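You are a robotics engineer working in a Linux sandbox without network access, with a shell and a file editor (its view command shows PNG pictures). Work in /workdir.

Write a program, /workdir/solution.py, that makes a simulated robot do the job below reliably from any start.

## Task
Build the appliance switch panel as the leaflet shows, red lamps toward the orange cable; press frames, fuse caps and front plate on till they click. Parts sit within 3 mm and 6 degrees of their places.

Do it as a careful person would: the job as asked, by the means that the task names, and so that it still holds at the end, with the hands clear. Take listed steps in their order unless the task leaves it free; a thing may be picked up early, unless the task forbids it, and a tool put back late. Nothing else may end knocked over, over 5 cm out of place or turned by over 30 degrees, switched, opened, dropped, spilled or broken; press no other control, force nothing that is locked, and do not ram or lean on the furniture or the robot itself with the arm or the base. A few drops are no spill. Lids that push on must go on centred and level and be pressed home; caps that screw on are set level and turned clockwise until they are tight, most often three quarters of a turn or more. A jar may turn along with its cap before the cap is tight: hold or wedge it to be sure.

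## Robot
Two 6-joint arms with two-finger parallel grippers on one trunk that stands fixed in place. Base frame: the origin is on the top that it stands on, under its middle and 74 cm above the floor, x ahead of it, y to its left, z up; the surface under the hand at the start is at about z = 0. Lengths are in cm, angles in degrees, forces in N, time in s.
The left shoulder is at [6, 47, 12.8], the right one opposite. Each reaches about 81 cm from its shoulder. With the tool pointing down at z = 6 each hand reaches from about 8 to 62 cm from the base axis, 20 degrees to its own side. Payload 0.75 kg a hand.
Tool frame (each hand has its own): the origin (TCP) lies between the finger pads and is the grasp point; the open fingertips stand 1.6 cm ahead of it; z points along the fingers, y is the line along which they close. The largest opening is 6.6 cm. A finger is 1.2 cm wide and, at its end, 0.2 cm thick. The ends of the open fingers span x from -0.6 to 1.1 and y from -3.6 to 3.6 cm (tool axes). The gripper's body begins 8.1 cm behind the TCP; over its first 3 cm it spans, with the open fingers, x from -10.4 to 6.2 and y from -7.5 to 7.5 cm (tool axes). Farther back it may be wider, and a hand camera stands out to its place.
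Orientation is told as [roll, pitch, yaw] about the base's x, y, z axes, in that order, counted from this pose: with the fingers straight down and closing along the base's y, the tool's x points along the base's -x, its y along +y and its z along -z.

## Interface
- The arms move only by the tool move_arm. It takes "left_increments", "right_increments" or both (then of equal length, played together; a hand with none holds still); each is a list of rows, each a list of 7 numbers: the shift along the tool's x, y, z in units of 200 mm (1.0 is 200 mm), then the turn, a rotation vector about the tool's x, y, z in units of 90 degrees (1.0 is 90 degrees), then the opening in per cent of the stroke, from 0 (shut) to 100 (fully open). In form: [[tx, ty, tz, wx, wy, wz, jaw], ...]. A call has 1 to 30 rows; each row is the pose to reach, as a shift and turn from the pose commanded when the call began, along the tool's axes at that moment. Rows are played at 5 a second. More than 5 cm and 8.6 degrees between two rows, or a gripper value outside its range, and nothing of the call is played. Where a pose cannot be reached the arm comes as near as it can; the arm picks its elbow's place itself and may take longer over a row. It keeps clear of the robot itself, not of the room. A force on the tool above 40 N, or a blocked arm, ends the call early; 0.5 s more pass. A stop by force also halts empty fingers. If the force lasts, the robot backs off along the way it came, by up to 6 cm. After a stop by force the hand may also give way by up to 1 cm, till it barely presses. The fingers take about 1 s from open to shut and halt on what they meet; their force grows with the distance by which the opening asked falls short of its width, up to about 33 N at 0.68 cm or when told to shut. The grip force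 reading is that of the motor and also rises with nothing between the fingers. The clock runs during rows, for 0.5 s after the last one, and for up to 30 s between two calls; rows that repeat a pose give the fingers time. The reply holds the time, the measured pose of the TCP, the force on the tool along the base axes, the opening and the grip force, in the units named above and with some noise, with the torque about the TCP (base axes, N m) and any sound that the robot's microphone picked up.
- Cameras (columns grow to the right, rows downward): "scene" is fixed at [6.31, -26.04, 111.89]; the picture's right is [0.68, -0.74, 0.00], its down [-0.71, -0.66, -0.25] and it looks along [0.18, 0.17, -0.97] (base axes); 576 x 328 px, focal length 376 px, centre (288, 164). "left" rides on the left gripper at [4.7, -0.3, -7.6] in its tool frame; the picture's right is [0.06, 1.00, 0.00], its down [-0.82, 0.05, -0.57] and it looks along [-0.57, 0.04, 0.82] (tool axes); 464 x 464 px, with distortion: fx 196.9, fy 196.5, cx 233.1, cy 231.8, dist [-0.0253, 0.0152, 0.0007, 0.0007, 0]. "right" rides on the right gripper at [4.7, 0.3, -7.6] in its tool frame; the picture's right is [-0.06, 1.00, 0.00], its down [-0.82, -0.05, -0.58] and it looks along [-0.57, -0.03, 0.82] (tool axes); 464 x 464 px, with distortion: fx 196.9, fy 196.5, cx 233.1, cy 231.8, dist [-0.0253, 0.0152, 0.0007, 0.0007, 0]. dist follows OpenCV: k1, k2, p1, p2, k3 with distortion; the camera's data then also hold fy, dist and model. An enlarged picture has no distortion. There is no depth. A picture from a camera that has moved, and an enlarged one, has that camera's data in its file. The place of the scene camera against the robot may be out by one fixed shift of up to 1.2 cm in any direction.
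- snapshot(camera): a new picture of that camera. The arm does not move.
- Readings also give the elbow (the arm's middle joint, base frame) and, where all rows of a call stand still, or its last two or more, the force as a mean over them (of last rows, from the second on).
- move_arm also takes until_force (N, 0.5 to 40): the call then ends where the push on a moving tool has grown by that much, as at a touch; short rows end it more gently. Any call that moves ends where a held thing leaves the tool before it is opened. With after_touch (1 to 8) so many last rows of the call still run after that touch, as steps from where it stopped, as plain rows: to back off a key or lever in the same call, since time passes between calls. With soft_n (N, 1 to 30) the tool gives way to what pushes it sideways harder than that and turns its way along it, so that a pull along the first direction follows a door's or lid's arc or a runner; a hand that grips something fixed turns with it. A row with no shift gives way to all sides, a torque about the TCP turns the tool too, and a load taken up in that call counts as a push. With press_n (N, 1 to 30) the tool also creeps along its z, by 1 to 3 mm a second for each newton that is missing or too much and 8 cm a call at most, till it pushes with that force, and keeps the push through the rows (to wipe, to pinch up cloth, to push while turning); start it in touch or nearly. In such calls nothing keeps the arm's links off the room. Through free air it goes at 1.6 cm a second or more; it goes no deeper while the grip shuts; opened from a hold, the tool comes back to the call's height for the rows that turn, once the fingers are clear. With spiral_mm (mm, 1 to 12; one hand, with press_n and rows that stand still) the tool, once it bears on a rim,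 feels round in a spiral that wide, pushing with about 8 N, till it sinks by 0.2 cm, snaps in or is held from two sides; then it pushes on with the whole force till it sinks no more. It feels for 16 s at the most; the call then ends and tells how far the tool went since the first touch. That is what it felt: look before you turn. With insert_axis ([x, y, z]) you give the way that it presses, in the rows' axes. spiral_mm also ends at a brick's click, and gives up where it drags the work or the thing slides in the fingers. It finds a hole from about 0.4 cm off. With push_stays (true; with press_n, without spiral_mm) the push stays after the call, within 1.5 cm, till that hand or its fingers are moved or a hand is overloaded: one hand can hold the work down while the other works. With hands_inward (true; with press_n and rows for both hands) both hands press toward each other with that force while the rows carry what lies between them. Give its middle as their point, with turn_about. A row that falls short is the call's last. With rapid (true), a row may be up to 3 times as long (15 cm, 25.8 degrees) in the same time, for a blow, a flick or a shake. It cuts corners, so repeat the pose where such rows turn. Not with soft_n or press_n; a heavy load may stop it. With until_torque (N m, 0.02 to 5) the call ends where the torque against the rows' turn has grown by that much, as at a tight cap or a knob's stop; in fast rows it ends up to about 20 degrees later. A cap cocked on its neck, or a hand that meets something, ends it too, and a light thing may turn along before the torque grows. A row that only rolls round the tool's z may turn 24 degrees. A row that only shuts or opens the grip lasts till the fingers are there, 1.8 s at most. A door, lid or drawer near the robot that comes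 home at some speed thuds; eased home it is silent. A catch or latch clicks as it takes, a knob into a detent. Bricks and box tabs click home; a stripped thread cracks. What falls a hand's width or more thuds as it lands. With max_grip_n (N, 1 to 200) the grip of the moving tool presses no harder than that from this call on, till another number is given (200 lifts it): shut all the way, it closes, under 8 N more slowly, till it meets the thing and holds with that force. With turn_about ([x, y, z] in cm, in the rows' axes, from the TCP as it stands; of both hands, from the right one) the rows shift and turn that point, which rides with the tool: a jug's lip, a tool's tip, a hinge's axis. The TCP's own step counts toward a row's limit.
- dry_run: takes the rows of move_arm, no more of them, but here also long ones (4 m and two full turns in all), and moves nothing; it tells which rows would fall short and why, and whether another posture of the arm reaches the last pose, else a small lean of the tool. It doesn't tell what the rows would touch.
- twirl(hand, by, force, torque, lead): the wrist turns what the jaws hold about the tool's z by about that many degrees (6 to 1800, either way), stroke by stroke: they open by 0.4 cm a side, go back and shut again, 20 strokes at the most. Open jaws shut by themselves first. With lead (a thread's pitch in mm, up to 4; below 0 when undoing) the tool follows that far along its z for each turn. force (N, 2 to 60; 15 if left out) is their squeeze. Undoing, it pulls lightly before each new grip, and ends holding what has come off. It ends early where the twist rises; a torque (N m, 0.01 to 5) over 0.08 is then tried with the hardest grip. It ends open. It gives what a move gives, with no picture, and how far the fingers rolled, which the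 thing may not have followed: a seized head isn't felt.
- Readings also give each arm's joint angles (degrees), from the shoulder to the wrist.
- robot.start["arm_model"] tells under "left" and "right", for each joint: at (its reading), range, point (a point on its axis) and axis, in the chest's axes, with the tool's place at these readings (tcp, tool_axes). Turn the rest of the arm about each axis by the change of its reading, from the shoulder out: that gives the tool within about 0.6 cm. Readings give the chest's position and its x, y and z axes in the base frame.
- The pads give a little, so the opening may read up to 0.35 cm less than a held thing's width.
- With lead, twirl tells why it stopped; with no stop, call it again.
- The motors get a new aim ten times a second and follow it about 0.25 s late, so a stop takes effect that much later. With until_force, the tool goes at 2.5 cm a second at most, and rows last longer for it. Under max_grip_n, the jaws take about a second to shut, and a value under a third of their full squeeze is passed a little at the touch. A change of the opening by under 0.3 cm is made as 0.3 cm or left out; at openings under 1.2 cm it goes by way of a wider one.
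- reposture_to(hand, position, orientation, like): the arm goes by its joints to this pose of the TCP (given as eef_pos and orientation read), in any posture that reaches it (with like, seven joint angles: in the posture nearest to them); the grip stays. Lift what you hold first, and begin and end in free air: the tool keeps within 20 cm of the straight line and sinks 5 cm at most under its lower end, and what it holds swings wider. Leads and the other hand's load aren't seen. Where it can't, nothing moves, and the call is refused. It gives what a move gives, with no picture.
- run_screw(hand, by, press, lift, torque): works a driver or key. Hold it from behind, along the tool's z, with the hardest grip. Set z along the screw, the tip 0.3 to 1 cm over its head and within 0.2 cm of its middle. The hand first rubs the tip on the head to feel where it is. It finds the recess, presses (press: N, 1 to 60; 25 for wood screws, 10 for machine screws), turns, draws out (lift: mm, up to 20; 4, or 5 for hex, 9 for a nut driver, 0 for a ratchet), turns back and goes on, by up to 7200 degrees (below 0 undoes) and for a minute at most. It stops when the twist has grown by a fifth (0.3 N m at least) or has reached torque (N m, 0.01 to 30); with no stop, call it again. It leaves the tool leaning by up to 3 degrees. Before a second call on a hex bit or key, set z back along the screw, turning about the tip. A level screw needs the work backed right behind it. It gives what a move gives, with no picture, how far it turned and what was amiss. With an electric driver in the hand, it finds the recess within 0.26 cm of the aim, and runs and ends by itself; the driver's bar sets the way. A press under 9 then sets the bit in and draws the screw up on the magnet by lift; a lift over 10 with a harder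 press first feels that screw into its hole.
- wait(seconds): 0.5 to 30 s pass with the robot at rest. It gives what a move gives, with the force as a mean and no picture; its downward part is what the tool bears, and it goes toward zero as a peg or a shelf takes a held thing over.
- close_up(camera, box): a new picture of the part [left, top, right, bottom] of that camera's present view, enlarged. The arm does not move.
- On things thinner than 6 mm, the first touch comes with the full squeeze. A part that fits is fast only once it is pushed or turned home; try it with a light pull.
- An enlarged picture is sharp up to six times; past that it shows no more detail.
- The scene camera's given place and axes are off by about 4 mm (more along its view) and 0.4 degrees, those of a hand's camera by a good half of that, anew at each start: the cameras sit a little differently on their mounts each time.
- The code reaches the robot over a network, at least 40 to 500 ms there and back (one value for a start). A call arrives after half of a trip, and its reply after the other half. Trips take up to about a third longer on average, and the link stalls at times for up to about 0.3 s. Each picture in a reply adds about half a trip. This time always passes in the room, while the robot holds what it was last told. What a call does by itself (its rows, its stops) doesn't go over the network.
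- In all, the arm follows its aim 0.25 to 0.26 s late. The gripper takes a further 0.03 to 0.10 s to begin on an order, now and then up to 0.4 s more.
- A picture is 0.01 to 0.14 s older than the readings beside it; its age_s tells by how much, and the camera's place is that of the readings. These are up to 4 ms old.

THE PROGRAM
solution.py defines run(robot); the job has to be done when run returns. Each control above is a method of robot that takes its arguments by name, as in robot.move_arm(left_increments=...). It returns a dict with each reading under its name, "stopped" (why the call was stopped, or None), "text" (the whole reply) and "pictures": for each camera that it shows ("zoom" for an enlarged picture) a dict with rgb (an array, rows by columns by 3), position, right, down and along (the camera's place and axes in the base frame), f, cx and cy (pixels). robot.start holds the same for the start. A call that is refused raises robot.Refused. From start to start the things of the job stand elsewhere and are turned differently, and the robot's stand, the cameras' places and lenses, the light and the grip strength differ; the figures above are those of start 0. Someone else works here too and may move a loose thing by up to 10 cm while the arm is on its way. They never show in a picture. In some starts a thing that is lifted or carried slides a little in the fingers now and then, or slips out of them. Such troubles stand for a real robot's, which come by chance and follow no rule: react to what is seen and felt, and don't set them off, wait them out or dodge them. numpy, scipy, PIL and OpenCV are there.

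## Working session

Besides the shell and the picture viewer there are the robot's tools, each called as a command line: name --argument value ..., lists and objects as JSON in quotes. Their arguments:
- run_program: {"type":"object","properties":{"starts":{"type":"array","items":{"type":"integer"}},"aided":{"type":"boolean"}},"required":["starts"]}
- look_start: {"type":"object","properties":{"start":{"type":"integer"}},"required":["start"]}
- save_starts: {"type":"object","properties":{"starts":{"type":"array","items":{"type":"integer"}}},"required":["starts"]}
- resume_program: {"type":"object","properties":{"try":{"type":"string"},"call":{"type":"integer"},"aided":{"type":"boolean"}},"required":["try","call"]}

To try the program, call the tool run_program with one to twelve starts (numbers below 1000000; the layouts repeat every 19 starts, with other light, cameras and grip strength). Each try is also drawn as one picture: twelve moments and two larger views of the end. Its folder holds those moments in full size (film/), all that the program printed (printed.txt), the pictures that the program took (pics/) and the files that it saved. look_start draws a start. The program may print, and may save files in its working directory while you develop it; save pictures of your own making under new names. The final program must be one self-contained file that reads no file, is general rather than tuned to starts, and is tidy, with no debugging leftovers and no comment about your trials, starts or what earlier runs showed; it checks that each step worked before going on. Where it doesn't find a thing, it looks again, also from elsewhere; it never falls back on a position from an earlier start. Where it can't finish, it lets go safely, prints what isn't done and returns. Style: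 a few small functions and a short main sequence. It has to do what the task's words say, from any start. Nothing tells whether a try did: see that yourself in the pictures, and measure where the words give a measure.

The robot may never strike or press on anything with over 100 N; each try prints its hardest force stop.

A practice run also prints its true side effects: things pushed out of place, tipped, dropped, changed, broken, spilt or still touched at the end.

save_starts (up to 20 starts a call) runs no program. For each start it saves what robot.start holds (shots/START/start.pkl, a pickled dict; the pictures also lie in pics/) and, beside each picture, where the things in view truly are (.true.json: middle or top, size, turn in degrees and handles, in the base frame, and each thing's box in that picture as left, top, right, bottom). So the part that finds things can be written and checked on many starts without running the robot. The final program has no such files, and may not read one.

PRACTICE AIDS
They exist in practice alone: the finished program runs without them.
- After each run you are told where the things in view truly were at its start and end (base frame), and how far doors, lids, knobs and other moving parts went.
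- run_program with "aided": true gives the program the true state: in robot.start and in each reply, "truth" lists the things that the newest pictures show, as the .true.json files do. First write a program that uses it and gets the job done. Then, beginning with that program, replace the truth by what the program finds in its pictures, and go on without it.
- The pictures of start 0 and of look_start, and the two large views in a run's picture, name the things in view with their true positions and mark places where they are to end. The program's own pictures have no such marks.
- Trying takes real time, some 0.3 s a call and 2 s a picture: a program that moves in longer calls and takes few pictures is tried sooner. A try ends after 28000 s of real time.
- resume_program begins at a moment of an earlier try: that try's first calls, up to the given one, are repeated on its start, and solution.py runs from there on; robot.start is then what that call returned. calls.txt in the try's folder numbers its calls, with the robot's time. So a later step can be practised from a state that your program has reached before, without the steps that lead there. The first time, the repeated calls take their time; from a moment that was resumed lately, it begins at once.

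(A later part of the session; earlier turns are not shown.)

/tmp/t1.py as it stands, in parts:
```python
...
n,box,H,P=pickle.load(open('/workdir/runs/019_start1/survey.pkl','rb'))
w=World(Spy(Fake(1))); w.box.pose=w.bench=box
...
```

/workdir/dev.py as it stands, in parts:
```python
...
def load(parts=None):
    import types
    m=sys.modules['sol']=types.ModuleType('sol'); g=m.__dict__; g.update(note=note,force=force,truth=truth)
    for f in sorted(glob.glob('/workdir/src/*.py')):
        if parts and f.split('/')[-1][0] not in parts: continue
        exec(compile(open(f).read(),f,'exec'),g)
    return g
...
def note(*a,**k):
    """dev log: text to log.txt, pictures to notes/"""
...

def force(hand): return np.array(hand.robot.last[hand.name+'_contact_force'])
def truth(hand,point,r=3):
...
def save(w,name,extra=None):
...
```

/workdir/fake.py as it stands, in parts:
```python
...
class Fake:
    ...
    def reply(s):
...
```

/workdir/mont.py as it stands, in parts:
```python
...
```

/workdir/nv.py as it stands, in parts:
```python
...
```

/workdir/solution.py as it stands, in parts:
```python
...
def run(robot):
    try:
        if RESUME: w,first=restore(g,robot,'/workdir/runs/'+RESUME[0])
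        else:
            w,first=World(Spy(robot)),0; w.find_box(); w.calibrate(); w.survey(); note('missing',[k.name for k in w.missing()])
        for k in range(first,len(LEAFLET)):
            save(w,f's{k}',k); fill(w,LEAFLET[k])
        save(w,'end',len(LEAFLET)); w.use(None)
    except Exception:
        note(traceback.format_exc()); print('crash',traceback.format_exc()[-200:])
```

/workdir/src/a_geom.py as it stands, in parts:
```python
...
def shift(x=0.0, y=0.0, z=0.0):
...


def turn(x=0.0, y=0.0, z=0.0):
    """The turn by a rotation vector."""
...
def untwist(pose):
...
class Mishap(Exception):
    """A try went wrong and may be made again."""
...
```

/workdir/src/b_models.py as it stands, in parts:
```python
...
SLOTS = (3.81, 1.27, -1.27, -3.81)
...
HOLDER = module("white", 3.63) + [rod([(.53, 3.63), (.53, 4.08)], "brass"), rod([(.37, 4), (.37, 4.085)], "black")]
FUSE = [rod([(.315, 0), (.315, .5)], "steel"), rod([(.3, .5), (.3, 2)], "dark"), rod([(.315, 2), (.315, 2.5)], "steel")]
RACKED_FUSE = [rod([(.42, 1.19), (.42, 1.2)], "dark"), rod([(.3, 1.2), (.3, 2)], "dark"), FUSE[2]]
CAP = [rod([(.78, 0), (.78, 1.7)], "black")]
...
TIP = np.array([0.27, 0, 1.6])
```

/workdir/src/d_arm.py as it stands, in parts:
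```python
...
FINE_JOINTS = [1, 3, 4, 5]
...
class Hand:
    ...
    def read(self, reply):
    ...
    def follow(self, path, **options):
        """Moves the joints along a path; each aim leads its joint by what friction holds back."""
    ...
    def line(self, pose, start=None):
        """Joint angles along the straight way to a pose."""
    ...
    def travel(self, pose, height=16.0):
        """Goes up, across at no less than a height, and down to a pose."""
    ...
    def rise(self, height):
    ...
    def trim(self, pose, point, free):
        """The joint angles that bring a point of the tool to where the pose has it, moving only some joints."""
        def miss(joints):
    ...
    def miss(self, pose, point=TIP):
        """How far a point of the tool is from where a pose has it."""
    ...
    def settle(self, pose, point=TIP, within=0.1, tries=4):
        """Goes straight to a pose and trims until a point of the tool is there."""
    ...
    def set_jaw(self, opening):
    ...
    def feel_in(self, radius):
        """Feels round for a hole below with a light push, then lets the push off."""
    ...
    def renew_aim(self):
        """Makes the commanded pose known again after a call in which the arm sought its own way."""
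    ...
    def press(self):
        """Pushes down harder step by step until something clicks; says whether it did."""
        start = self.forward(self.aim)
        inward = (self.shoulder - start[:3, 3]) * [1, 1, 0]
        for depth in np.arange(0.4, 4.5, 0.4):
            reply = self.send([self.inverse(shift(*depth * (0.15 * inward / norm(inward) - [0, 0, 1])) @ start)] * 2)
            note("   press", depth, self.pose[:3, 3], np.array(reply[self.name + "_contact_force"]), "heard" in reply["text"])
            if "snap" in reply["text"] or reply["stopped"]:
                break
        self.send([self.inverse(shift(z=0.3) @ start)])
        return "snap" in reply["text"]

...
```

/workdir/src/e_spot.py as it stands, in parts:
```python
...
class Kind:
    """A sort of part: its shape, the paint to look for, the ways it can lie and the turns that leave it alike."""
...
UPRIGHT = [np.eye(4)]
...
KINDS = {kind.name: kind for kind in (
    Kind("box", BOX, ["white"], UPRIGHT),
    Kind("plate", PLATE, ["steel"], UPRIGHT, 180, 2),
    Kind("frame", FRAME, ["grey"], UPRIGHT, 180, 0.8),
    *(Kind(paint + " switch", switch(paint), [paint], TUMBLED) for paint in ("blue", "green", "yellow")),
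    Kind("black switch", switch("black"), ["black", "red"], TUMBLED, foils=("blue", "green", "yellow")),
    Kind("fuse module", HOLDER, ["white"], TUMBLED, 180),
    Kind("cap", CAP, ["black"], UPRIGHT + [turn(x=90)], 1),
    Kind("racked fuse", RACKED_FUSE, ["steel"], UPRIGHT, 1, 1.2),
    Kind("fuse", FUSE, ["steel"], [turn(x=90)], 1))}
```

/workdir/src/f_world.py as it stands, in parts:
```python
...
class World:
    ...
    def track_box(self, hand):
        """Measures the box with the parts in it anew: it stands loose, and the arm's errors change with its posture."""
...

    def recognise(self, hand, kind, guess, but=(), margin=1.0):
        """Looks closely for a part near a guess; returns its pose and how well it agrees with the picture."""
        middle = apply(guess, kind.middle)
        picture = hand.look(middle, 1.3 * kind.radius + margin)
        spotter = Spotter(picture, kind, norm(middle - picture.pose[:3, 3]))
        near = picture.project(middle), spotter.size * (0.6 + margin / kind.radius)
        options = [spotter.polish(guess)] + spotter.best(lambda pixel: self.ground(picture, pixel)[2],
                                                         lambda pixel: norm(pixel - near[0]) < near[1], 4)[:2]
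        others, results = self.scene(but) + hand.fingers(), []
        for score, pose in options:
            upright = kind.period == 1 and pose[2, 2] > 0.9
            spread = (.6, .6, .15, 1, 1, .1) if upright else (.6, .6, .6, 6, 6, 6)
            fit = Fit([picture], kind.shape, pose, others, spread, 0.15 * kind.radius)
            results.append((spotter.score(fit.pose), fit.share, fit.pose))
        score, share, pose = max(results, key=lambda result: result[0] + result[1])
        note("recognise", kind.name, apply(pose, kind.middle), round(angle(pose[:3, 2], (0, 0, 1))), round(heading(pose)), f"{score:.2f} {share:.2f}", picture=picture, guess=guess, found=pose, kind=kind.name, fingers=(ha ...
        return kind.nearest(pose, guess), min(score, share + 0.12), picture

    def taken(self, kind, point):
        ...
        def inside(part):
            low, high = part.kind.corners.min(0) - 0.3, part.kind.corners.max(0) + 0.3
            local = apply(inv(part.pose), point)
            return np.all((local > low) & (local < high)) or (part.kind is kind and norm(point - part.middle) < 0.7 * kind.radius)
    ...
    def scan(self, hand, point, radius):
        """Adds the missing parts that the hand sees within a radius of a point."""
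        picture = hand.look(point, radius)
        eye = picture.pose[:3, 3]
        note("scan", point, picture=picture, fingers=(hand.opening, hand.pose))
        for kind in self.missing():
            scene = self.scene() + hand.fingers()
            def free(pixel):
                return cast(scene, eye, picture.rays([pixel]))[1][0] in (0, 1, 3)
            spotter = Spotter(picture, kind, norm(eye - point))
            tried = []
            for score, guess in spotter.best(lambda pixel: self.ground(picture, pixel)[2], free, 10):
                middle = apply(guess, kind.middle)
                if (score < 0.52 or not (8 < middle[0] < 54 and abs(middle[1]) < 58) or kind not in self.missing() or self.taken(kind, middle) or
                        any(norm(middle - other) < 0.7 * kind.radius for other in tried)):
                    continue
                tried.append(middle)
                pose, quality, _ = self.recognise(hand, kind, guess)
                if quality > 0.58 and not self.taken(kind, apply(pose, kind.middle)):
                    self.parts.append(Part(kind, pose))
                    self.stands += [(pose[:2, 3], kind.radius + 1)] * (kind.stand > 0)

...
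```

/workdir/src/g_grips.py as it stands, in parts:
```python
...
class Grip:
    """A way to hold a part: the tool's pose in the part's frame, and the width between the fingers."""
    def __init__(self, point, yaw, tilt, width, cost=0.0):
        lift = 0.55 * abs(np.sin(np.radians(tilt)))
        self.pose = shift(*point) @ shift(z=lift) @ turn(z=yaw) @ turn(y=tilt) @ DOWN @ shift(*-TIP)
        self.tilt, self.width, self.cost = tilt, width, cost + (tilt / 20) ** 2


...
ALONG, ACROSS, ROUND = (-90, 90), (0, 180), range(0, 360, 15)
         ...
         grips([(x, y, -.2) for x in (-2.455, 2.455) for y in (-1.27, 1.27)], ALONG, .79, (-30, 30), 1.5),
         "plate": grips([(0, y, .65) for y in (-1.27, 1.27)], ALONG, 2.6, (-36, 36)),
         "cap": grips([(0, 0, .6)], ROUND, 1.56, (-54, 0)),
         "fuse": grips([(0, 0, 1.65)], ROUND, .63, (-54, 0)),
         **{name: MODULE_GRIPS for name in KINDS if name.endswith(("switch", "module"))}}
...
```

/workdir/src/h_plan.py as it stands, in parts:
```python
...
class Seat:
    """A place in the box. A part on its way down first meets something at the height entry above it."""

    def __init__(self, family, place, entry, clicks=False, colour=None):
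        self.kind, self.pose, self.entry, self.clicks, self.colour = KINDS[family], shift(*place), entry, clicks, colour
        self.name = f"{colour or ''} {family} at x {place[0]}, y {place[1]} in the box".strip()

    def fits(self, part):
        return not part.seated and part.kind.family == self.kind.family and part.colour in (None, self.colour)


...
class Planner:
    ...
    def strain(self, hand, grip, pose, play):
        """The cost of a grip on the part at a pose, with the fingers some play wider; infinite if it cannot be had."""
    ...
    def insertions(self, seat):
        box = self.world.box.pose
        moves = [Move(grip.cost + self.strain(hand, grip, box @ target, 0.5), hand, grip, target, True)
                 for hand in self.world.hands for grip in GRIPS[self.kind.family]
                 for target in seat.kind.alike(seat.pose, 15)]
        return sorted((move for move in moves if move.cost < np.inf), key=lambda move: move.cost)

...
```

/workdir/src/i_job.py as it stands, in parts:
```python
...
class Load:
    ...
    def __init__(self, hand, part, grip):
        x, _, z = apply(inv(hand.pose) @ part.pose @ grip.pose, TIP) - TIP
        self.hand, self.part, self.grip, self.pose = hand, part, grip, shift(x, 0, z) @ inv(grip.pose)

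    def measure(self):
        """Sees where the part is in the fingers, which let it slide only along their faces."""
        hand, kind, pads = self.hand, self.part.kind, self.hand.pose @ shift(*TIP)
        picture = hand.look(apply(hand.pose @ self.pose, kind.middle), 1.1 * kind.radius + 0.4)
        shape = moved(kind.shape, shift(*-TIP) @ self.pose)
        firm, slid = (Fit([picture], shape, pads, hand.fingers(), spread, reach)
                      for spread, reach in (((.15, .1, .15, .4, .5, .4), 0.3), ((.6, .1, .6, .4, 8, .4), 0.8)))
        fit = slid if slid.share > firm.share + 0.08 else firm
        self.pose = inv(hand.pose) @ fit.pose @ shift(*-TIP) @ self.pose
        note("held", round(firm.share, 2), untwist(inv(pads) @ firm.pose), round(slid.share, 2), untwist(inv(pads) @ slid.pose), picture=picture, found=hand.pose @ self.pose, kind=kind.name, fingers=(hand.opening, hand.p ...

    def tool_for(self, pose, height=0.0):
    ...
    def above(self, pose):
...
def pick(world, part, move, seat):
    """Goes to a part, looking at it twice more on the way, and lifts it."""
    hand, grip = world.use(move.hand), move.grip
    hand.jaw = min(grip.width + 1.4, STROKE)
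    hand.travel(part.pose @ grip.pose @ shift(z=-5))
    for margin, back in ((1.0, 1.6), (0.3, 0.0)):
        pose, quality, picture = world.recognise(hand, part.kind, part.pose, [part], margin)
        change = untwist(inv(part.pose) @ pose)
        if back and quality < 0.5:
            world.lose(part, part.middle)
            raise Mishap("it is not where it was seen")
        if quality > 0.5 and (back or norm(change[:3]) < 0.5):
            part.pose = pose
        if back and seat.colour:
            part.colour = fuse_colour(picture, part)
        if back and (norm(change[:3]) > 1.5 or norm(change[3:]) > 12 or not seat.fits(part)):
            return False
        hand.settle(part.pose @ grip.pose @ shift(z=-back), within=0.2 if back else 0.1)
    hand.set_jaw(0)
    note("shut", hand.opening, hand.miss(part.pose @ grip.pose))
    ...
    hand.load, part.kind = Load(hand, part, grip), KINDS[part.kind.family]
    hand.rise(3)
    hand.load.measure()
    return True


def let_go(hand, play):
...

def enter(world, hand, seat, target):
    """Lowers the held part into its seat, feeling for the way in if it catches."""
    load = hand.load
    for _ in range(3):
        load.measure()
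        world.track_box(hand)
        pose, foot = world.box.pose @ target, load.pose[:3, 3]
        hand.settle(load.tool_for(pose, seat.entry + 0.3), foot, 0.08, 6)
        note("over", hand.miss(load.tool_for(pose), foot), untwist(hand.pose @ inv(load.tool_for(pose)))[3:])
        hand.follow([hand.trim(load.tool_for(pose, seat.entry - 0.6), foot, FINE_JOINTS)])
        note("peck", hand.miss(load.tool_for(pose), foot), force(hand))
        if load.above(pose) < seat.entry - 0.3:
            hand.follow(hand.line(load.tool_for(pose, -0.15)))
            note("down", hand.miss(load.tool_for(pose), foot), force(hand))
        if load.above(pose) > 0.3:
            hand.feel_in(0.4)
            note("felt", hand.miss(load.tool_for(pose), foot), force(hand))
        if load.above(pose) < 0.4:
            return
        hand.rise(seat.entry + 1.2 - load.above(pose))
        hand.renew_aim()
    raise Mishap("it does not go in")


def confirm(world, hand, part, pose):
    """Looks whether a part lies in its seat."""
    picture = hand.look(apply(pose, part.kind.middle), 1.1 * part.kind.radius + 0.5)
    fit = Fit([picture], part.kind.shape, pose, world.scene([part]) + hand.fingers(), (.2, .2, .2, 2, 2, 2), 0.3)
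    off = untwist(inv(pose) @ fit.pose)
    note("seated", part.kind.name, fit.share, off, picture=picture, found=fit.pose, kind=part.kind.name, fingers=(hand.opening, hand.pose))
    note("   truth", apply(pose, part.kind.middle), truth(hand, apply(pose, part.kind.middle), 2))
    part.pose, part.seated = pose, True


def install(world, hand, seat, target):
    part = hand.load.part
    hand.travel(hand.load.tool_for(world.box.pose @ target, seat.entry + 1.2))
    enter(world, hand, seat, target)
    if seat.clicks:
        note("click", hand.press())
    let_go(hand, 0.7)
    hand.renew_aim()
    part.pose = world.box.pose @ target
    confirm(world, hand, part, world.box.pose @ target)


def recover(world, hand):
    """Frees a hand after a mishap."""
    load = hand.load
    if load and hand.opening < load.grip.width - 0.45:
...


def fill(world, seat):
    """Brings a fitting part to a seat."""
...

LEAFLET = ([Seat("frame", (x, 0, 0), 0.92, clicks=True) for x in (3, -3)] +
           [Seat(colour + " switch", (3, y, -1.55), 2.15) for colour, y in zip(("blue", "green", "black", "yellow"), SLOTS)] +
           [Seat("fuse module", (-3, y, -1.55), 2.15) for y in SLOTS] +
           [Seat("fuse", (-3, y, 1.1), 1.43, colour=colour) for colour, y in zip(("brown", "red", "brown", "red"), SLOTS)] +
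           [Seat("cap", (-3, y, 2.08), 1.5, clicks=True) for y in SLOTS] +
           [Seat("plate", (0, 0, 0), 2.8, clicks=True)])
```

```bash
cd /workdir && grep -E "^(recognise|scan)" runs/025_start1/log.txt | sed -n '1,42p' | sed 's/  */ /g; s/recognise //' | cut -c1-70 | paste - - - ; echo; grep -E "^(recognise|scan)" runs/025_start14/log.txt | sed -n '1,15p' | sed 's/  */ /g; s/recognise //' | cut -c1-70 | paste - - - ; python3 nv.py 025_start1 4 .8 26 126 025_start14:3 025_start17:21
```

```text
scan [39 39 2] #0	frame [45.64 21.57 2.54] 1 0 0.89 0.83 #1	frame [36.8 21.59 2.6 ] 0 0 0.89 0.77 #2
yellow switch [29.41 41.53 3.13] 1 120 0.85 0.71 #3	fuse module [25.28 28.34 2.51] 83 -177 0.53 0.22 #4	cap [30.81 45.24 0.84] 90 90 0.33 0.24 #5
cap [37.7 45.25 0.82] 90 90 0.31 0.28 #6	cap [43.85 45.26 0.82] 90 -90 0.36 0.26 #7	cap [39.65 45.25 0.82] 90 -90 0.33 0.30 #8
scan [19 39 2] #9	green switch [24.88 27.75 3.08] 2 -15 0.88 0.73 #10	fuse module [41.9 56.95 1.3 ] 84 -150 0.54 0.00 #11
cap [36.1 45.58 0.85] 90 -90 0.55 0.00 #12	scan [19 13 2] #13	black switch [22.77 17.08 3.16] 0 63 0.85 0.97 #14
cap [16.49 -4.45 0.93] 89 -139 0.53 0.31 #15	scan [39 13 2] #16	cap [41.74 -0.08 3.9 ] 90 0 0.64 0.31 #17
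scan [ 39 -39 2] #18	plate [ 45.36 -32.58 4.01] 0 0 0.71 0.91 #19	fuse module [ 33.39 -36.72 3.47] 1 26 0.85 0.78 #20
fuse module [ 43.83 -22.54 3.26] 1 3 0.63 0.69 #21	fuse module [ 33.44 -25.65 3.43] 1 42 0.73 0.68 #22	cap [ 27.57 -29.76 2.18] 0 3 0.77 0.79 #23
cap [ 27.51 -24.55 2.13] 0 0 0.71 0.78 #24	cap [ 52.13 -40.72 0.82] 90 0 0.62 0.06 #25	cap [ 43.39 -27.69 2.04] 90 -90 0.69 0.66 #26
scan [ 19 -39 2] #27	cap [ 27.57 -19.3 2.08] 0 4 0.68 0.86 #28	racked fuse [ 22.92 -25.99 3.11] 0 13 0.80 0.61 #29
racked fuse [ 22.91 -22.38 3.11] 0 3 0.79 0.61 #30	scan [ 19 -13 2] #31	blue switch [13.94 -5.99 2.09] 2 -139 0.79 0.66 #32
fuse module [ 34.16 -14.16 3.37] 1 4 0.86 0.74 #33	racked fuse [ 22.88 -18.91 3.1 ] 0 30 0.80 0.71 #34	racked fuse [ 22.88 -15.3 3.11] 0 -10 0.76 0.75 #35
frame [36.73 21.75 2.48] 0 0 0.89 0.76 #36	frame [36.73 21.78 2.49] 0 0 0.88 0.76 #37	frame [45.54 21.72 2.58] 0 0 0.75 0.89 #42
frame [45.54 21.72 2.54] 0 -180 0.71 0.84 #43	blue switch [14.07 -5.82 1.79] 1 -139 0.80 0.72 #48	blue switch [14.04 -5.8 1.76] 1 -139 0.70 0.68 #49

scan [39 39 2] #0	frame [45.94 21.88 2.25] 0 0 0.89 0.74 #1	frame [37.1 21.85 2.26] 1 0 0.87 0.80 #2
cap [28.49 24.26 1.77] 85 67 0.81 0.66 #3	cap [30.63 45.63 0.73] 90 91 0.53 0.28 #4	cap [39.33 45.51 0.71] 90 90 0.37 0.29 #5
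scan [19 39 2] #6	blue switch [16.38 22.92 1.91] 1 -159 0.80 0.55 #7	green switch [23.58 33.07 3.16] 1 -69 0.83 0.86 #8
black switch [28.74 24.54 3.06] 1 -116 0.73 0.59 #9	cap [19.17 23.87 0.8 ] 90 -180 0.64 0.49 #10	scan [19 13 2] #11
yellow switch [16.39 7.91 2. ] 1 -169 0.81 0.76 #12	scan [39 13 2] #13	cap [42.05 0.2 3.76] 89 1 0.62 0.29 #14
```

View /workdir/pics/m.png

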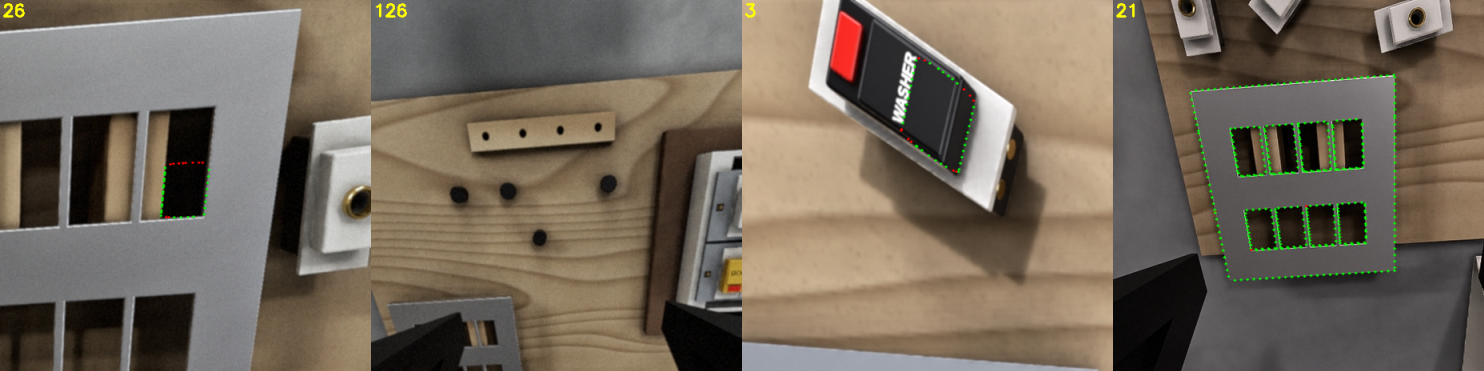

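```bash
cd /workdir && python3 - <<'E'
def sub(f,a,b,n=1):
    s=open(f).read(); assert s.count(a)>=1,(f,a); open(f,'w').write(s.replace(a,b) if n==0 else s.replace(a,b,n))
def cut(f,a,b,new):
    s=open(f).read(); i=s.index(a); j=s.index(b,i); open(f,'w').write(s[:i]+new+s[j:])
cut('src/b_models.py','FUSE = [','CAP = ','''FERRULE = [(.26, 0), (.3, .05), (.3, .51)]
FUSE = [rod(FERRULE, "steel", sides=16), rod([(.29, .51), (.29, 2.03)], "dark", sides=16),
        rod([(r, 2.54 - z) for r, z in FERRULE], "steel", sides=16)]
RACKED_FUSE = [rod([(.39, 1.19), (.39, 1.2)], "dark"), rod([(.29, 1.2), (.29, 2.03)], "dark"), FUSE[2]]
''')
sub('src/e_spot.py','''    Kind("cap", CAP, ["black"], UPRIGHT + [turn(x=90)], 1),
''','''    Kind("cap", CAP, ["black"], UPRIGHT, 1),
''')
sub('src/f_world.py','min(score, share + 0.12), picture','(score + share) / 2 - max(0.45 - share, 0), picture')
sub('src/f_world.py','part.kind.corners.min(0) - 0.3,','part.kind.corners.min(0) - (0.3, 0.3, 3),')
sub('src/f_world.py','quality > 0.58 and','quality > 0.6 and')
sub('src/g_grips.py','self.tilt, self.width, self.cost = tilt, width,','self.yaw, self.tilt, self.width, self.cost = yaw, tilt, width,')
sub('src/g_grips.py','(0, 0, 1.65)], ROUND, .63','(0, 0, 1.75)], ROUND, .6')
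sub('src/g_grips.py','(0, y, .65)','(0, y, .75)')
sub('src/h_plan.py','''    """A place in the box. A part on its way down first meets something at the height entry above it."""

    def __init__(self, family, place, entry, clicks=False, colour=None):
        self.kind, self.pose, self.entry, self.clicks, self.colour = KINDS[family], shift(*place), entry, clicks, colour
''','''    """A place in the box. On its way down a part first meets something at the height entry above it, and it is
    let go at the height drop. If it has to click, spread tells how far apart the fingers are that press it."""

    def __init__(self, family, place, entry, drop=0.0, spread=None, colour=None):
        self.kind, self.pose, self.colour = KINDS[family], shift(*place), colour
        self.entry, self.drop, self.spread = entry, drop, spread
''')
sub('src/h_plan.py','''        box = self.world.box.pose
''','''        box = shift(z=seat.drop) @ self.world.box.pose
''')
sub('src/h_plan.py','self.strain(hand, grip, box @ target, 0.5)','self.strain(hand, grip, box @ target, 0.1 if seat.drop > 1 else 0.5)')
sub('src/i_job.py','''        fit = slid if slid.share > firm.share + 0.08 else firm
''','''        fit = slid if firm.share < 0.7 * self.share and slid.share > firm.share + 0.08 else firm
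        self.share = fit.share
''')
sub('src/i_job.py','''shift(x, 0, z) @ inv(grip.pose)
''','''shift(x, 0, z) @ inv(grip.pose)
        self.share = 0.5
''')
sub('src/i_job.py','''    hand.rise(3)
    hand.load.measure()
''','''    hand.load.measure()
    hand.rise(3)
    hand.load.measure()
''')
cut('src/i_job.py','def enter(','def confirm(','''def enter(world, hand, seat, target):
    """Lowers the held part into its seat, feeling for the way in if it catches."""
    load = hand.load
    for _ in range(3):
        load.measure()
        world.track_box(hand)
        pose, foot = world.box.pose @ target, load.pose[:3, 3]
        hand.settle(load.tool_for(pose, seat.entry + 0.3), foot, 0.08, 6)
        note("over", hand.miss(load.tool_for(pose), foot), untwist(hand.pose @ inv(load.tool_for(pose)))[3:])
        hand.follow([hand.trim(load.tool_for(pose, seat.entry - 0.6), foot, FINE_JOINTS)])
        note("peck", hand.miss(load.tool_for(pose), foot), force(hand))
        if load.above(pose) < seat.entry - 0.3:
            hand.follow(hand.line(load.tool_for(pose, seat.drop - 0.15)))
            note("down", hand.miss(load.tool_for(pose), foot), force(hand))
        if load.above(pose) > seat.drop + 0.33:
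            hand.feel_in(0.25 if seat.colour else 0.4)
            note("felt", hand.miss(load.tool_for(pose), foot), force(hand))
        if load.above(pose) < seat.drop + 0.4:
            return
        hand.rise(seat.entry + 1.2 - load.above(pose))
        hand.renew_aim()
    raise Mishap("it does not go in")


def cover(world, hand, seat, target):
    """Lowers the plate over the caps, as far as the fingers in its windows allow."""
    load = hand.load
    for height in (seat.entry + 0.3, seat.drop + 0.3, seat.drop):
        load.measure()
        world.track_box(hand)
        hand.settle(load.tool_for(world.box.pose @ target, height), load.pose[:3, 3], 0.06, 6)
        note("cover", untwist(inv(world.box.pose @ target) @ hand.pose @ load.pose), force(hand))


def press_home(world, hand, seat, pose, grip):
    """Presses on the middle of a part with the fingertips; says whether it clicked."""
    tool = pose @ Grip((0, 0, seat.kind.corners[:, 2].max()), grip.yaw, grip.tilt, seat.spread).pose
    hand.set_jaw(seat.spread)
    hand.settle(shift(z=0.6) @ tool)
    hand.follow([hand.trim(shift(z=-0.1) @ tool, TIP, FINE_JOINTS)])
    note("touch", hand.miss(tool), force(hand))
    clicked = hand.press()
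    note("click", clicked, hand.miss(tool))
    hand.rise(4)
    return clicked


''')
cut('src/i_job.py','def install(','def recover(','''def install(world, hand, seat, target):
    part, grip = hand.load.part, hand.load.grip
    hand.travel(hand.load.tool_for(world.box.pose @ target, seat.entry + 1.2))
    (cover if seat.drop > 1 else enter)(world, hand, seat, target)
    let_go(hand, 0.3 if seat.drop > 1 else 0.7)
    hand.renew_aim()
    confirm(world, hand, part, world.box.pose @ target)
    if seat.spread is not None:
        world.track_box(hand)
        press_home(world, hand, seat, world.box.pose @ target, grip)
        world.track_box(hand)
        confirm(world, hand, part, world.box.pose @ target)


''')
cut('src/i_job.py','LEAFLET = ','clicks=True)])','''LEAFLET = ([Seat("frame", (x, 0, 0), 0.92, spread=4.7) for x in (3, -3)] +
           [Seat(colour + " switch", (3, y, -1.55), 2.15) for colour, y in zip(("blue", "green", "black", "yellow"), SLOTS)] +
           [Seat("fuse module", (-3, y, -1.55), 2.15) for y in SLOTS] +
           [Seat("fuse", (-3, y, 0.9), 1.63, 0.2, colour=colour) for colour, y in zip(("brown", "red", "brown", "red"), SLOTS)] +
           [Seat("cap", (-3, y, 2.08), 1.35, spread=0) for y in SLOTS] +
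           [Seat("plate", (0, 0, 0), 2.8, 1.5, spread=0)])@@''')
sub('src/i_job.py','@@clicks=True)])','')
sub('src/d_arm.py','np.arange(0.4, 4.5, 0.4)','np.arange(0.5, 7.1, 0.5)')
sub('src/d_arm.py','''"heard" in reply["text"])
''','''"heard" in reply["text"]); raw(self, reply)
''')
sub('dev.py','truth=truth)','truth=truth,raw=raw)')
sub('dev.py','def force(','''def raw(hand,r): open('raw.txt','a').write(json.dumps([hand.name,list(hand.aim),list(hand.joints),r.get(hand.name+'_mean force',r[hand.name+'_contact_force']),r[hand.name+'_wrist_torque']])+'\\n')
def force(''')
sub('solution.py',"save(w,f's{k}',k); fill(w,LEAFLET[k])","""save(w,f's{k}',k)
            try: fill(w,LEAFLET[k])
            except Stuck as e:
                note('STUCK',LEAFLET[k].name,e)
                if any(h.load for h in w.hands): raise""")
E
sed -i 's/(t\[.name.\]\[:11\],at,t.get(.turn.,t.get(.turned.)))/(t["name"][:11],at)/' dev.py; python3 /tmp/t1.py | tail -3; python3 -c "
import json,glob; print(open(glob.glob('/workdir/shots/1/pics/*left.true.json')[0]).read()[:500])"
```

```text
cap at x -3, y -1.27 in the box [ 27.55 -19.25   2.07] ('right', -6, 1.56, np.float64(1.0)) 1.1
cap at x -3, y -3.81 in the box [ 27.54 -14.15   2.12] ('right', 0, 1.56, np.float64(0.8)) 1.0
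plate at x 0, y 0 in the box [ 45.35 -32.54   3.99] ('right', -30, 2.6, np.float64(4.2)) 0.1
{"time_s": 0.0, "things": [{"name": "fridge switch module", "centre": [14.1, -5.8, 1.9], "size": [2.5, 5.0, 3.7], "yaw": 131.0, "tilt": 0, "foot_top_z": [0.0, 3.7]}, {"name": "fuse module", "centre": [34.3, -14.0, 3.3], "size": [2.5, 5.0, 4.1], "yaw": -86.0, "tilt": 0, "foot_top_z": [1.2, 5.3], "box": [42, 106, 91, 152]}, {"name": "cartridge fuse", "centre": [23.0, -15.1, 2.5], "size": [0.6, 0.6, 2.5], "yaw": -90.0, "tilt": 0, "foot_top_z": [1.2, 3.7], "box": [-8, -13, 11, -4]}, {"name": "hood s
```

```bash
cd /workdir; ls; wc -l src/*.py dev.py solution.py; cat solution.py; cat dev.py
```

```text
__pycache__
dev.py
dims.py
exp.py
fake.py
mont.py
nv.py
pics
rb.py
resume.txt
runs
shots
slides.py
solution.py
src
start0
truth.pkl
truth_all.txt
   99 src/a_geom.py
   57 src/b_models.py
  200 src/c_vision.py
  212 src/d_arm.py
  142 src/e_spot.py
  197 src/f_world.py
   51 src/g_grips.py
   93 src/h_plan.py
  191 src/i_job.py
   75 dev.py
   20 solution.py
 1337 total
import sys; sys.path.insert(0,'/workdir')
import os; os.environ['OMP_NUM_THREADS']='1'; os.environ['OPENBLAS_NUM_THREADS']='1'
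from dev import *
g=load(); globals().update({k:v for k,v in g.items() if k[0]!='_'}); cv2.setNumThreads(1)
import traceback
RESUME=open('/workdir/resume.txt').read().split()
def run(robot):
    try:
        if RESUME: w,first=restore(g,robot,'/workdir/runs/'+RESUME[0])
        else:
            w,first=World(Spy(robot)),0; w.find_box(); w.calibrate(); w.survey(); note('missing',[k.name for k in w.missing()])
        for k in range(first,len(LEAFLET)):
            save(w,f's{k}',k)
            try: fill(w,LEAFLET[k])
            except Stuck as e:
                note('STUCK',LEAFLET[k].name,e)
                if any(h.load for h in w.hands): raise
        save(w,'end',len(LEAFLET)); w.use(None)
    except Exception:
        note(traceback.format_exc()); print('crash',traceback.format_exc()[-200:])
import sys, glob, json, pickle, time
import cv2, numpy as np
np.set_printoptions(precision=2,suppress=True,linewidth=200)
def load(parts=None):
    import types
    m=sys.modules['sol']=types.ModuleType('sol'); g=m.__dict__; g.update(note=note,force=force,truth=truth,raw=raw)
    for f in sorted(glob.glob('/workdir/src/*.py')):
        if parts and f.split('/')[-1][0] not in parts: continue
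        exec(compile(open(f).read(),f,'exec'),g)
    return g
def shot(path):
    j=json.load(open(path[:-4]+'.json')); j['rgb']=cv2.imread(path)[:,:,::-1].copy()
    return j
def campose(j):
    M=np.eye(4); R=np.array([j['right'],j['down'],j['along']]).T
    u,_,vt=np.linalg.svd(R); M[:3,:3]=u@vt; M[:3,3]=j['position']; return M
def draw(g,pic,items,others=(),scale=1,step=5):
    im=np.ascontiguousarray((pic.rgb[:,:,::-1]*255).astype(np.uint8))
    if scale!=1: im=cv2.resize(im,None,fx=scale,fy=scale,interpolation=cv2.INTER_CUBIC)
    for shape,pose in items:
        e=g['outline'](pic,shape,pose,others,step)
        if not len(e[0]): continue
        px,ac,found,w=g['matches'](pic,pose,e,2)
        for p,f,ww in zip(px,found,w):
            c=(0,255,0) if abs(f)<1.3 and ww>0.1 else (0,0,255)
            cv2.circle(im,tuple(np.rint((p*scale-0.5)*16).astype(int).tolist()),16,c,-1,cv2.LINE_AA,4)
    return im

NOTES=[]
def note(*a,**k):
    """dev log: text to log.txt, pictures to notes/"""
    import os
    txt=' '.join(str(np.round(x,2)) if isinstance(x,(np.ndarray,np.floating,float)) else str(x) for x in a)
    if 'picture' in k:
        p=k.pop('picture'); os.makedirs('notes',exist_ok=True); n=len(os.listdir('notes'))
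        k.update(jpg=cv2.imencode('.png',(p.rgb*255+.5).astype(np.uint8))[1],f=p.f,cx=p.centre[0],cy=p.centre[1],pose=p.pose,text=txt)
        pickle.dump(k,open(f'notes/{n:03d}.pkl','wb')); txt+=f' #{n}'
    open('log.txt','a').write(txt+'\n')
def getnote(g,run,n):
    k=pickle.load(open(f'{run}/notes/{n:03d}.pkl','rb')); k['rgb']=cv2.imdecode(k['jpg'],1)
    return g['Picture'](k,k['pose']),k

def raw(hand,r): open('raw.txt','a').write(json.dumps([hand.name,list(hand.aim),list(hand.joints),r.get(hand.name+'_mean force',r[hand.name+'_contact_force']),r[hand.name+'_wrist_torque']])+'\n')
def force(hand): return np.array(hand.robot.last[hand.name+'_contact_force'])
def truth(hand,point,r=3):
    T=hand.robot.truth or []; out=[]
    for t in T:
        at=t.get('middle',t.get('top'))
        if at is not None and np.linalg.norm(np.array(at)-point)<r: out.append((t["name"][:11],at))
    return out
class Spy:
    """dev: counts calls and keeps the last reply"""
    def __init__(s,robot,n=0): s.robot=robot; s.n=n; s.start=robot.start; s.Refused=robot.Refused; s.last=None; s.truth=None
    def __getattr__(s,name):
        f=getattr(s.robot,name)
        def call(**k):
            r=f(**k); s.n+=1; s.truth=r.get('truth',s.truth)
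            if name!='close_up':
                s.last=r
                if r.get('stopped') or 'heard' in r['text'] or 'press_n' in k: note(f'  [{s.n}]',name,'spiral' if 'press_n' in k else '',r['time'],'|',' / '.join(l for l in r['text'].split('\n') if not l.startswith(('left_','right_','chest','time','left joints','right joints')))[:260])
            return r
        return call
class _P(pickle.Pickler):
    def persistent_id(s,o):
        if isinstance(o,Spy): return ('robot',)
        if type(o).__name__=='Kind': return ('kind',o.name)
def save(w,name,extra=None):
    spy=w.hands[0].robot
    _P(open(name+'.pkl','wb')).dump((spy.n,w,extra)); note('saved',name,'at call',spy.n,'t',spy.last and spy.last['time'],'cpu',round(time.process_time()))
def restore(g,robot,path):
    spy=Spy(robot)
    class U(pickle.Unpickler):
        def persistent_load(s,p): return spy if p[0]=='robot' else g['KINDS'][p[1]]
    spy.n,w,extra=U(open(path,'rb')).load(); spy.last=robot.start
    return w,extra
```

```bash
cd /workdir; cat src/a_geom.py src/b_models.py
```

```text
import cv2
import numpy as np
from scipy.ndimage import distance_transform_edt
from scipy.optimize import least_squares
from scipy.spatial import ConvexHull
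from scipy.spatial.transform import Rotation

inv, norm = np.linalg.inv, np.linalg.norm


# ---------------------------------------------------------------- poses (4 x 4, cm and degrees)

def shift(x=0.0, y=0.0, z=0.0):
    pose = np.eye(4)
    pose[:3, 3] = x, y, z
    return pose


def turn(x=0.0, y=0.0, z=0.0):
    """The turn by a rotation vector."""
    pose = np.eye(4)
    pose[:3, :3] = cv2.Rodrigues(np.radians([float(x), float(y), float(z)]))[0]
    return pose


def twist(v):
    """The pose for six numbers: a shift, then a rotation vector."""
    return shift(*v[:3]) @ turn(*v[3:])


def untwist(pose):
    return np.r_[pose[:3, 3], Rotation.from_matrix(pose[:3, :3]).as_rotvec(degrees=True)]


def apply(pose, points):
    return np.asarray(points, float) @ pose[:3, :3].T + pose[:3, 3]


def heading(pose):
    return np.degrees(np.arctan2(pose[1, 0], pose[0, 0]))


def angle(a, b):
    return np.degrees(np.arccos(np.clip(np.dot(a, b) / norm(a) / norm(b), -1, 1)))


def wrap(degrees, period=360):
    return (degrees + period / 2) % period - period / 2


DOWN = turn(y=180)


class Mishap(Exception):
    """A try went wrong and may be made again."""


class Stuck(Exception):
    """A step cannot be done."""


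# ---------------------------------------------------------------- shapes made of convex solids

class Solid:
    """A convex body with its faces, its edges and the brightness that it may show."""

    def __init__(self, points, paint):
        self.points, self.paint = np.array(points, float), paint
        hull = ConvexHull(self.points)
        faces = hull.equations
        self.planes = faces[np.unique(faces.round(4) + 0.0, axis=0, return_index=True)[1]]
        edges = {tuple(sorted(np.delete(corners, k)))
                 for face, corners, around in zip(faces, hull.simplices, hull.neighbors)
                 for k in range(3) if face[:3] @ faces[around[k], :3] < 0.9999}
        self.edges = self.points[np.array(sorted(edges))]


def block(x, y, z, paint):
    """A cuboid; a single number is a width about zero, a pair is a span."""
    spans = [(-s / 2, s / 2) if np.isscalar(s) else s for s in (x, y, z)]
    return Solid([(a, b, c) for a in spans[0] for b in spans[1] for c in spans[2]], paint)


def rod(profile, paint, x=0.0, y=0.0, sides=20):
    """A round body about the z axis from (radius, height) pairs."""
    around = np.arange(sides) * 2 * np.pi / sides
    return Solid([(x + r * np.cos(a), y + r * np.sin(a), z) for r, z in profile for a in around], paint)


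def moved(shape, pose):
    return [Solid(apply(pose, solid.points), solid.paint) for solid in shape]


def grid(length, width, z, xs, ys, paint):
    """A flat sheet with a window at each pair of the spans xs and ys."""
    x_cuts = [-length / 2, *np.ravel(xs), length / 2]
    y_cuts = [-width / 2, *np.ravel(ys), width / 2]
    return ([block(span, width, z, paint) for span in zip(x_cuts[::2], x_cuts[1::2])] +
            [block(row, span, z, paint) for row in xs for span in zip(y_cuts[::2], y_cuts[1::2])])
# ---------------------------------------------------------------- the parts

# darkest and brightest shade, log of red and of blue over green, and how far the hue may stray
PAINTS = dict(any=(.15, .75, 0, 0, 1), white=(.75, .95, 0, 0, .07), black=(.002, .2, .03, 0, .13),
              grey=(.35, .62, -.03, .06, .07), steel=(.25, .8, -.01, .04, .08), brass=(.25, .9, .17, -.5, .1),
              brown=(.1, .24, .27, -.22, .08), wood=(.3, .7, .15, -.27, .08), yellow=(.35, .8, .18, -1.1, .12),
              red=(.15, .5, 1.5, -.15, .25), green=(.12, .55, -.65, -.48, .12), blue=(.12, .55, -.45, .65, .12),
              orange=(.15, .6, .7, -.7, .15), dark=(.002, .18, 0, 0, 3), finger=(0, .1, 0, 0, .2))
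SLOTS = (3.81, 1.27, -1.27, -3.81)


def windows(width):
    return [(y - width / 2, y + width / 2) for y in SLOTS[::-1]]


def module(paint, top):
    return [block(3.95, 2.16, (0, 2.15), "black"), block(5, 2.47, (2.15, 2.42), "white"),
            block(3.17, 2, (2.42, top), paint)]


def switch(paint):
    rocker = [(x, y, z) for y in (-.88, .88) for x, z in ((-1.58, 3.4), (.7, 3.4), (-1.58, 3.48), (.7, 3.63))]
    return module(paint, 3.48) + [block((.87, 1.41), 1.22, (3.48, 3.68), "red"), Solid(rocker, paint)]


BOX = ([block((-9.48, 11.47), 20.96, (-5.45, -3.7), "brown"), block(13.8, 10.8, (-3.7, -3.19), "white")] +
       grid(14.62, 14.61, (-3.7, 0), [(-6.9, 6.9)], [(-5.4, 5.4)], "white") +
       [rod([(.245, 0), (.245, .62), (.12, .92)], "brass", x, y, 12) for x in (-3, 3) for y in (-6.05, 6.05)] +
       [block((9, 10.4), .9, (-3.7, -1.5), "orange")])
CABLE = (9.7, 0, -1.7)
FRAME = grid(5.7, 11.5, (0, .6), [(-2.06, 2.06)], windows(2.32), "grey") + [
    block(x, sorted((end * y0, end * y1)), (0, .6), "grey") for end in (-1, 1)
    for x, y0, y1 in ((5.7, 6.37, 6.7), ((-2.85, -.31), 5.75, 6.37), ((.31, 2.85), 5.75, 6.37))]
HOLDER = module("white", 3.63) + [rod([(.53, 3.63), (.53, 4.08)], "brass"), rod([(.37, 4), (.37, 4.085)], "black")]
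FERRULE = [(.26, 0), (.3, .05), (.3, .51)]
FUSE = [rod(FERRULE, "steel", sides=16), rod([(.29, .51), (.29, 2.03)], "dark", sides=16),
        rod([(r, 2.54 - z) for r, z in FERRULE], "steel", sides=16)]
RACKED_FUSE = [rod([(.39, 1.19), (.39, 1.2)], "dark"), rod([(.29, 1.2), (.29, 2.03)], "dark"), FUSE[2]]
CAP = [rod([(.78, 0), (.78, 1.7)], "black")]
PLATE = (grid(14.6, 14.6, (1, 1.3), [(-4.7, -1.3), (1.3, 4.7)], windows(2.2), "steel") +
         grid(14.6, 14.6, (0, 1), [(-7.1, 7.1)], [(-7.1, 7.1)], "steel"))


def fingers(opening):
    """The front part of both fingers in the tool's frame."""
    return [Solid([(x, side * (opening / 2 + y), z) for x, y, z in
                   [(x, y, 1.6) for x in (-.256, .819) for y in (0, .02)] +
                   [(x, y, -2.5) for x in (-1.674, 1.62) for y in (.427, 1.871)]], "finger") for side in (-1, 1)]


def knuckles(opening):
    """What the gripper hides of a hand's picture behind its fingers."""
    return [Solid([(x, side * (opening / 2 + y), z) for low, inner, z in ((-1.67, .43, -2.5), (-2.9, .77, -6))
                   for x in (low, 1.7) for y in (inner, 9)], "finger") for side in (-1, 1)]


TIP = np.array([0.27, 0, 1.6])
```

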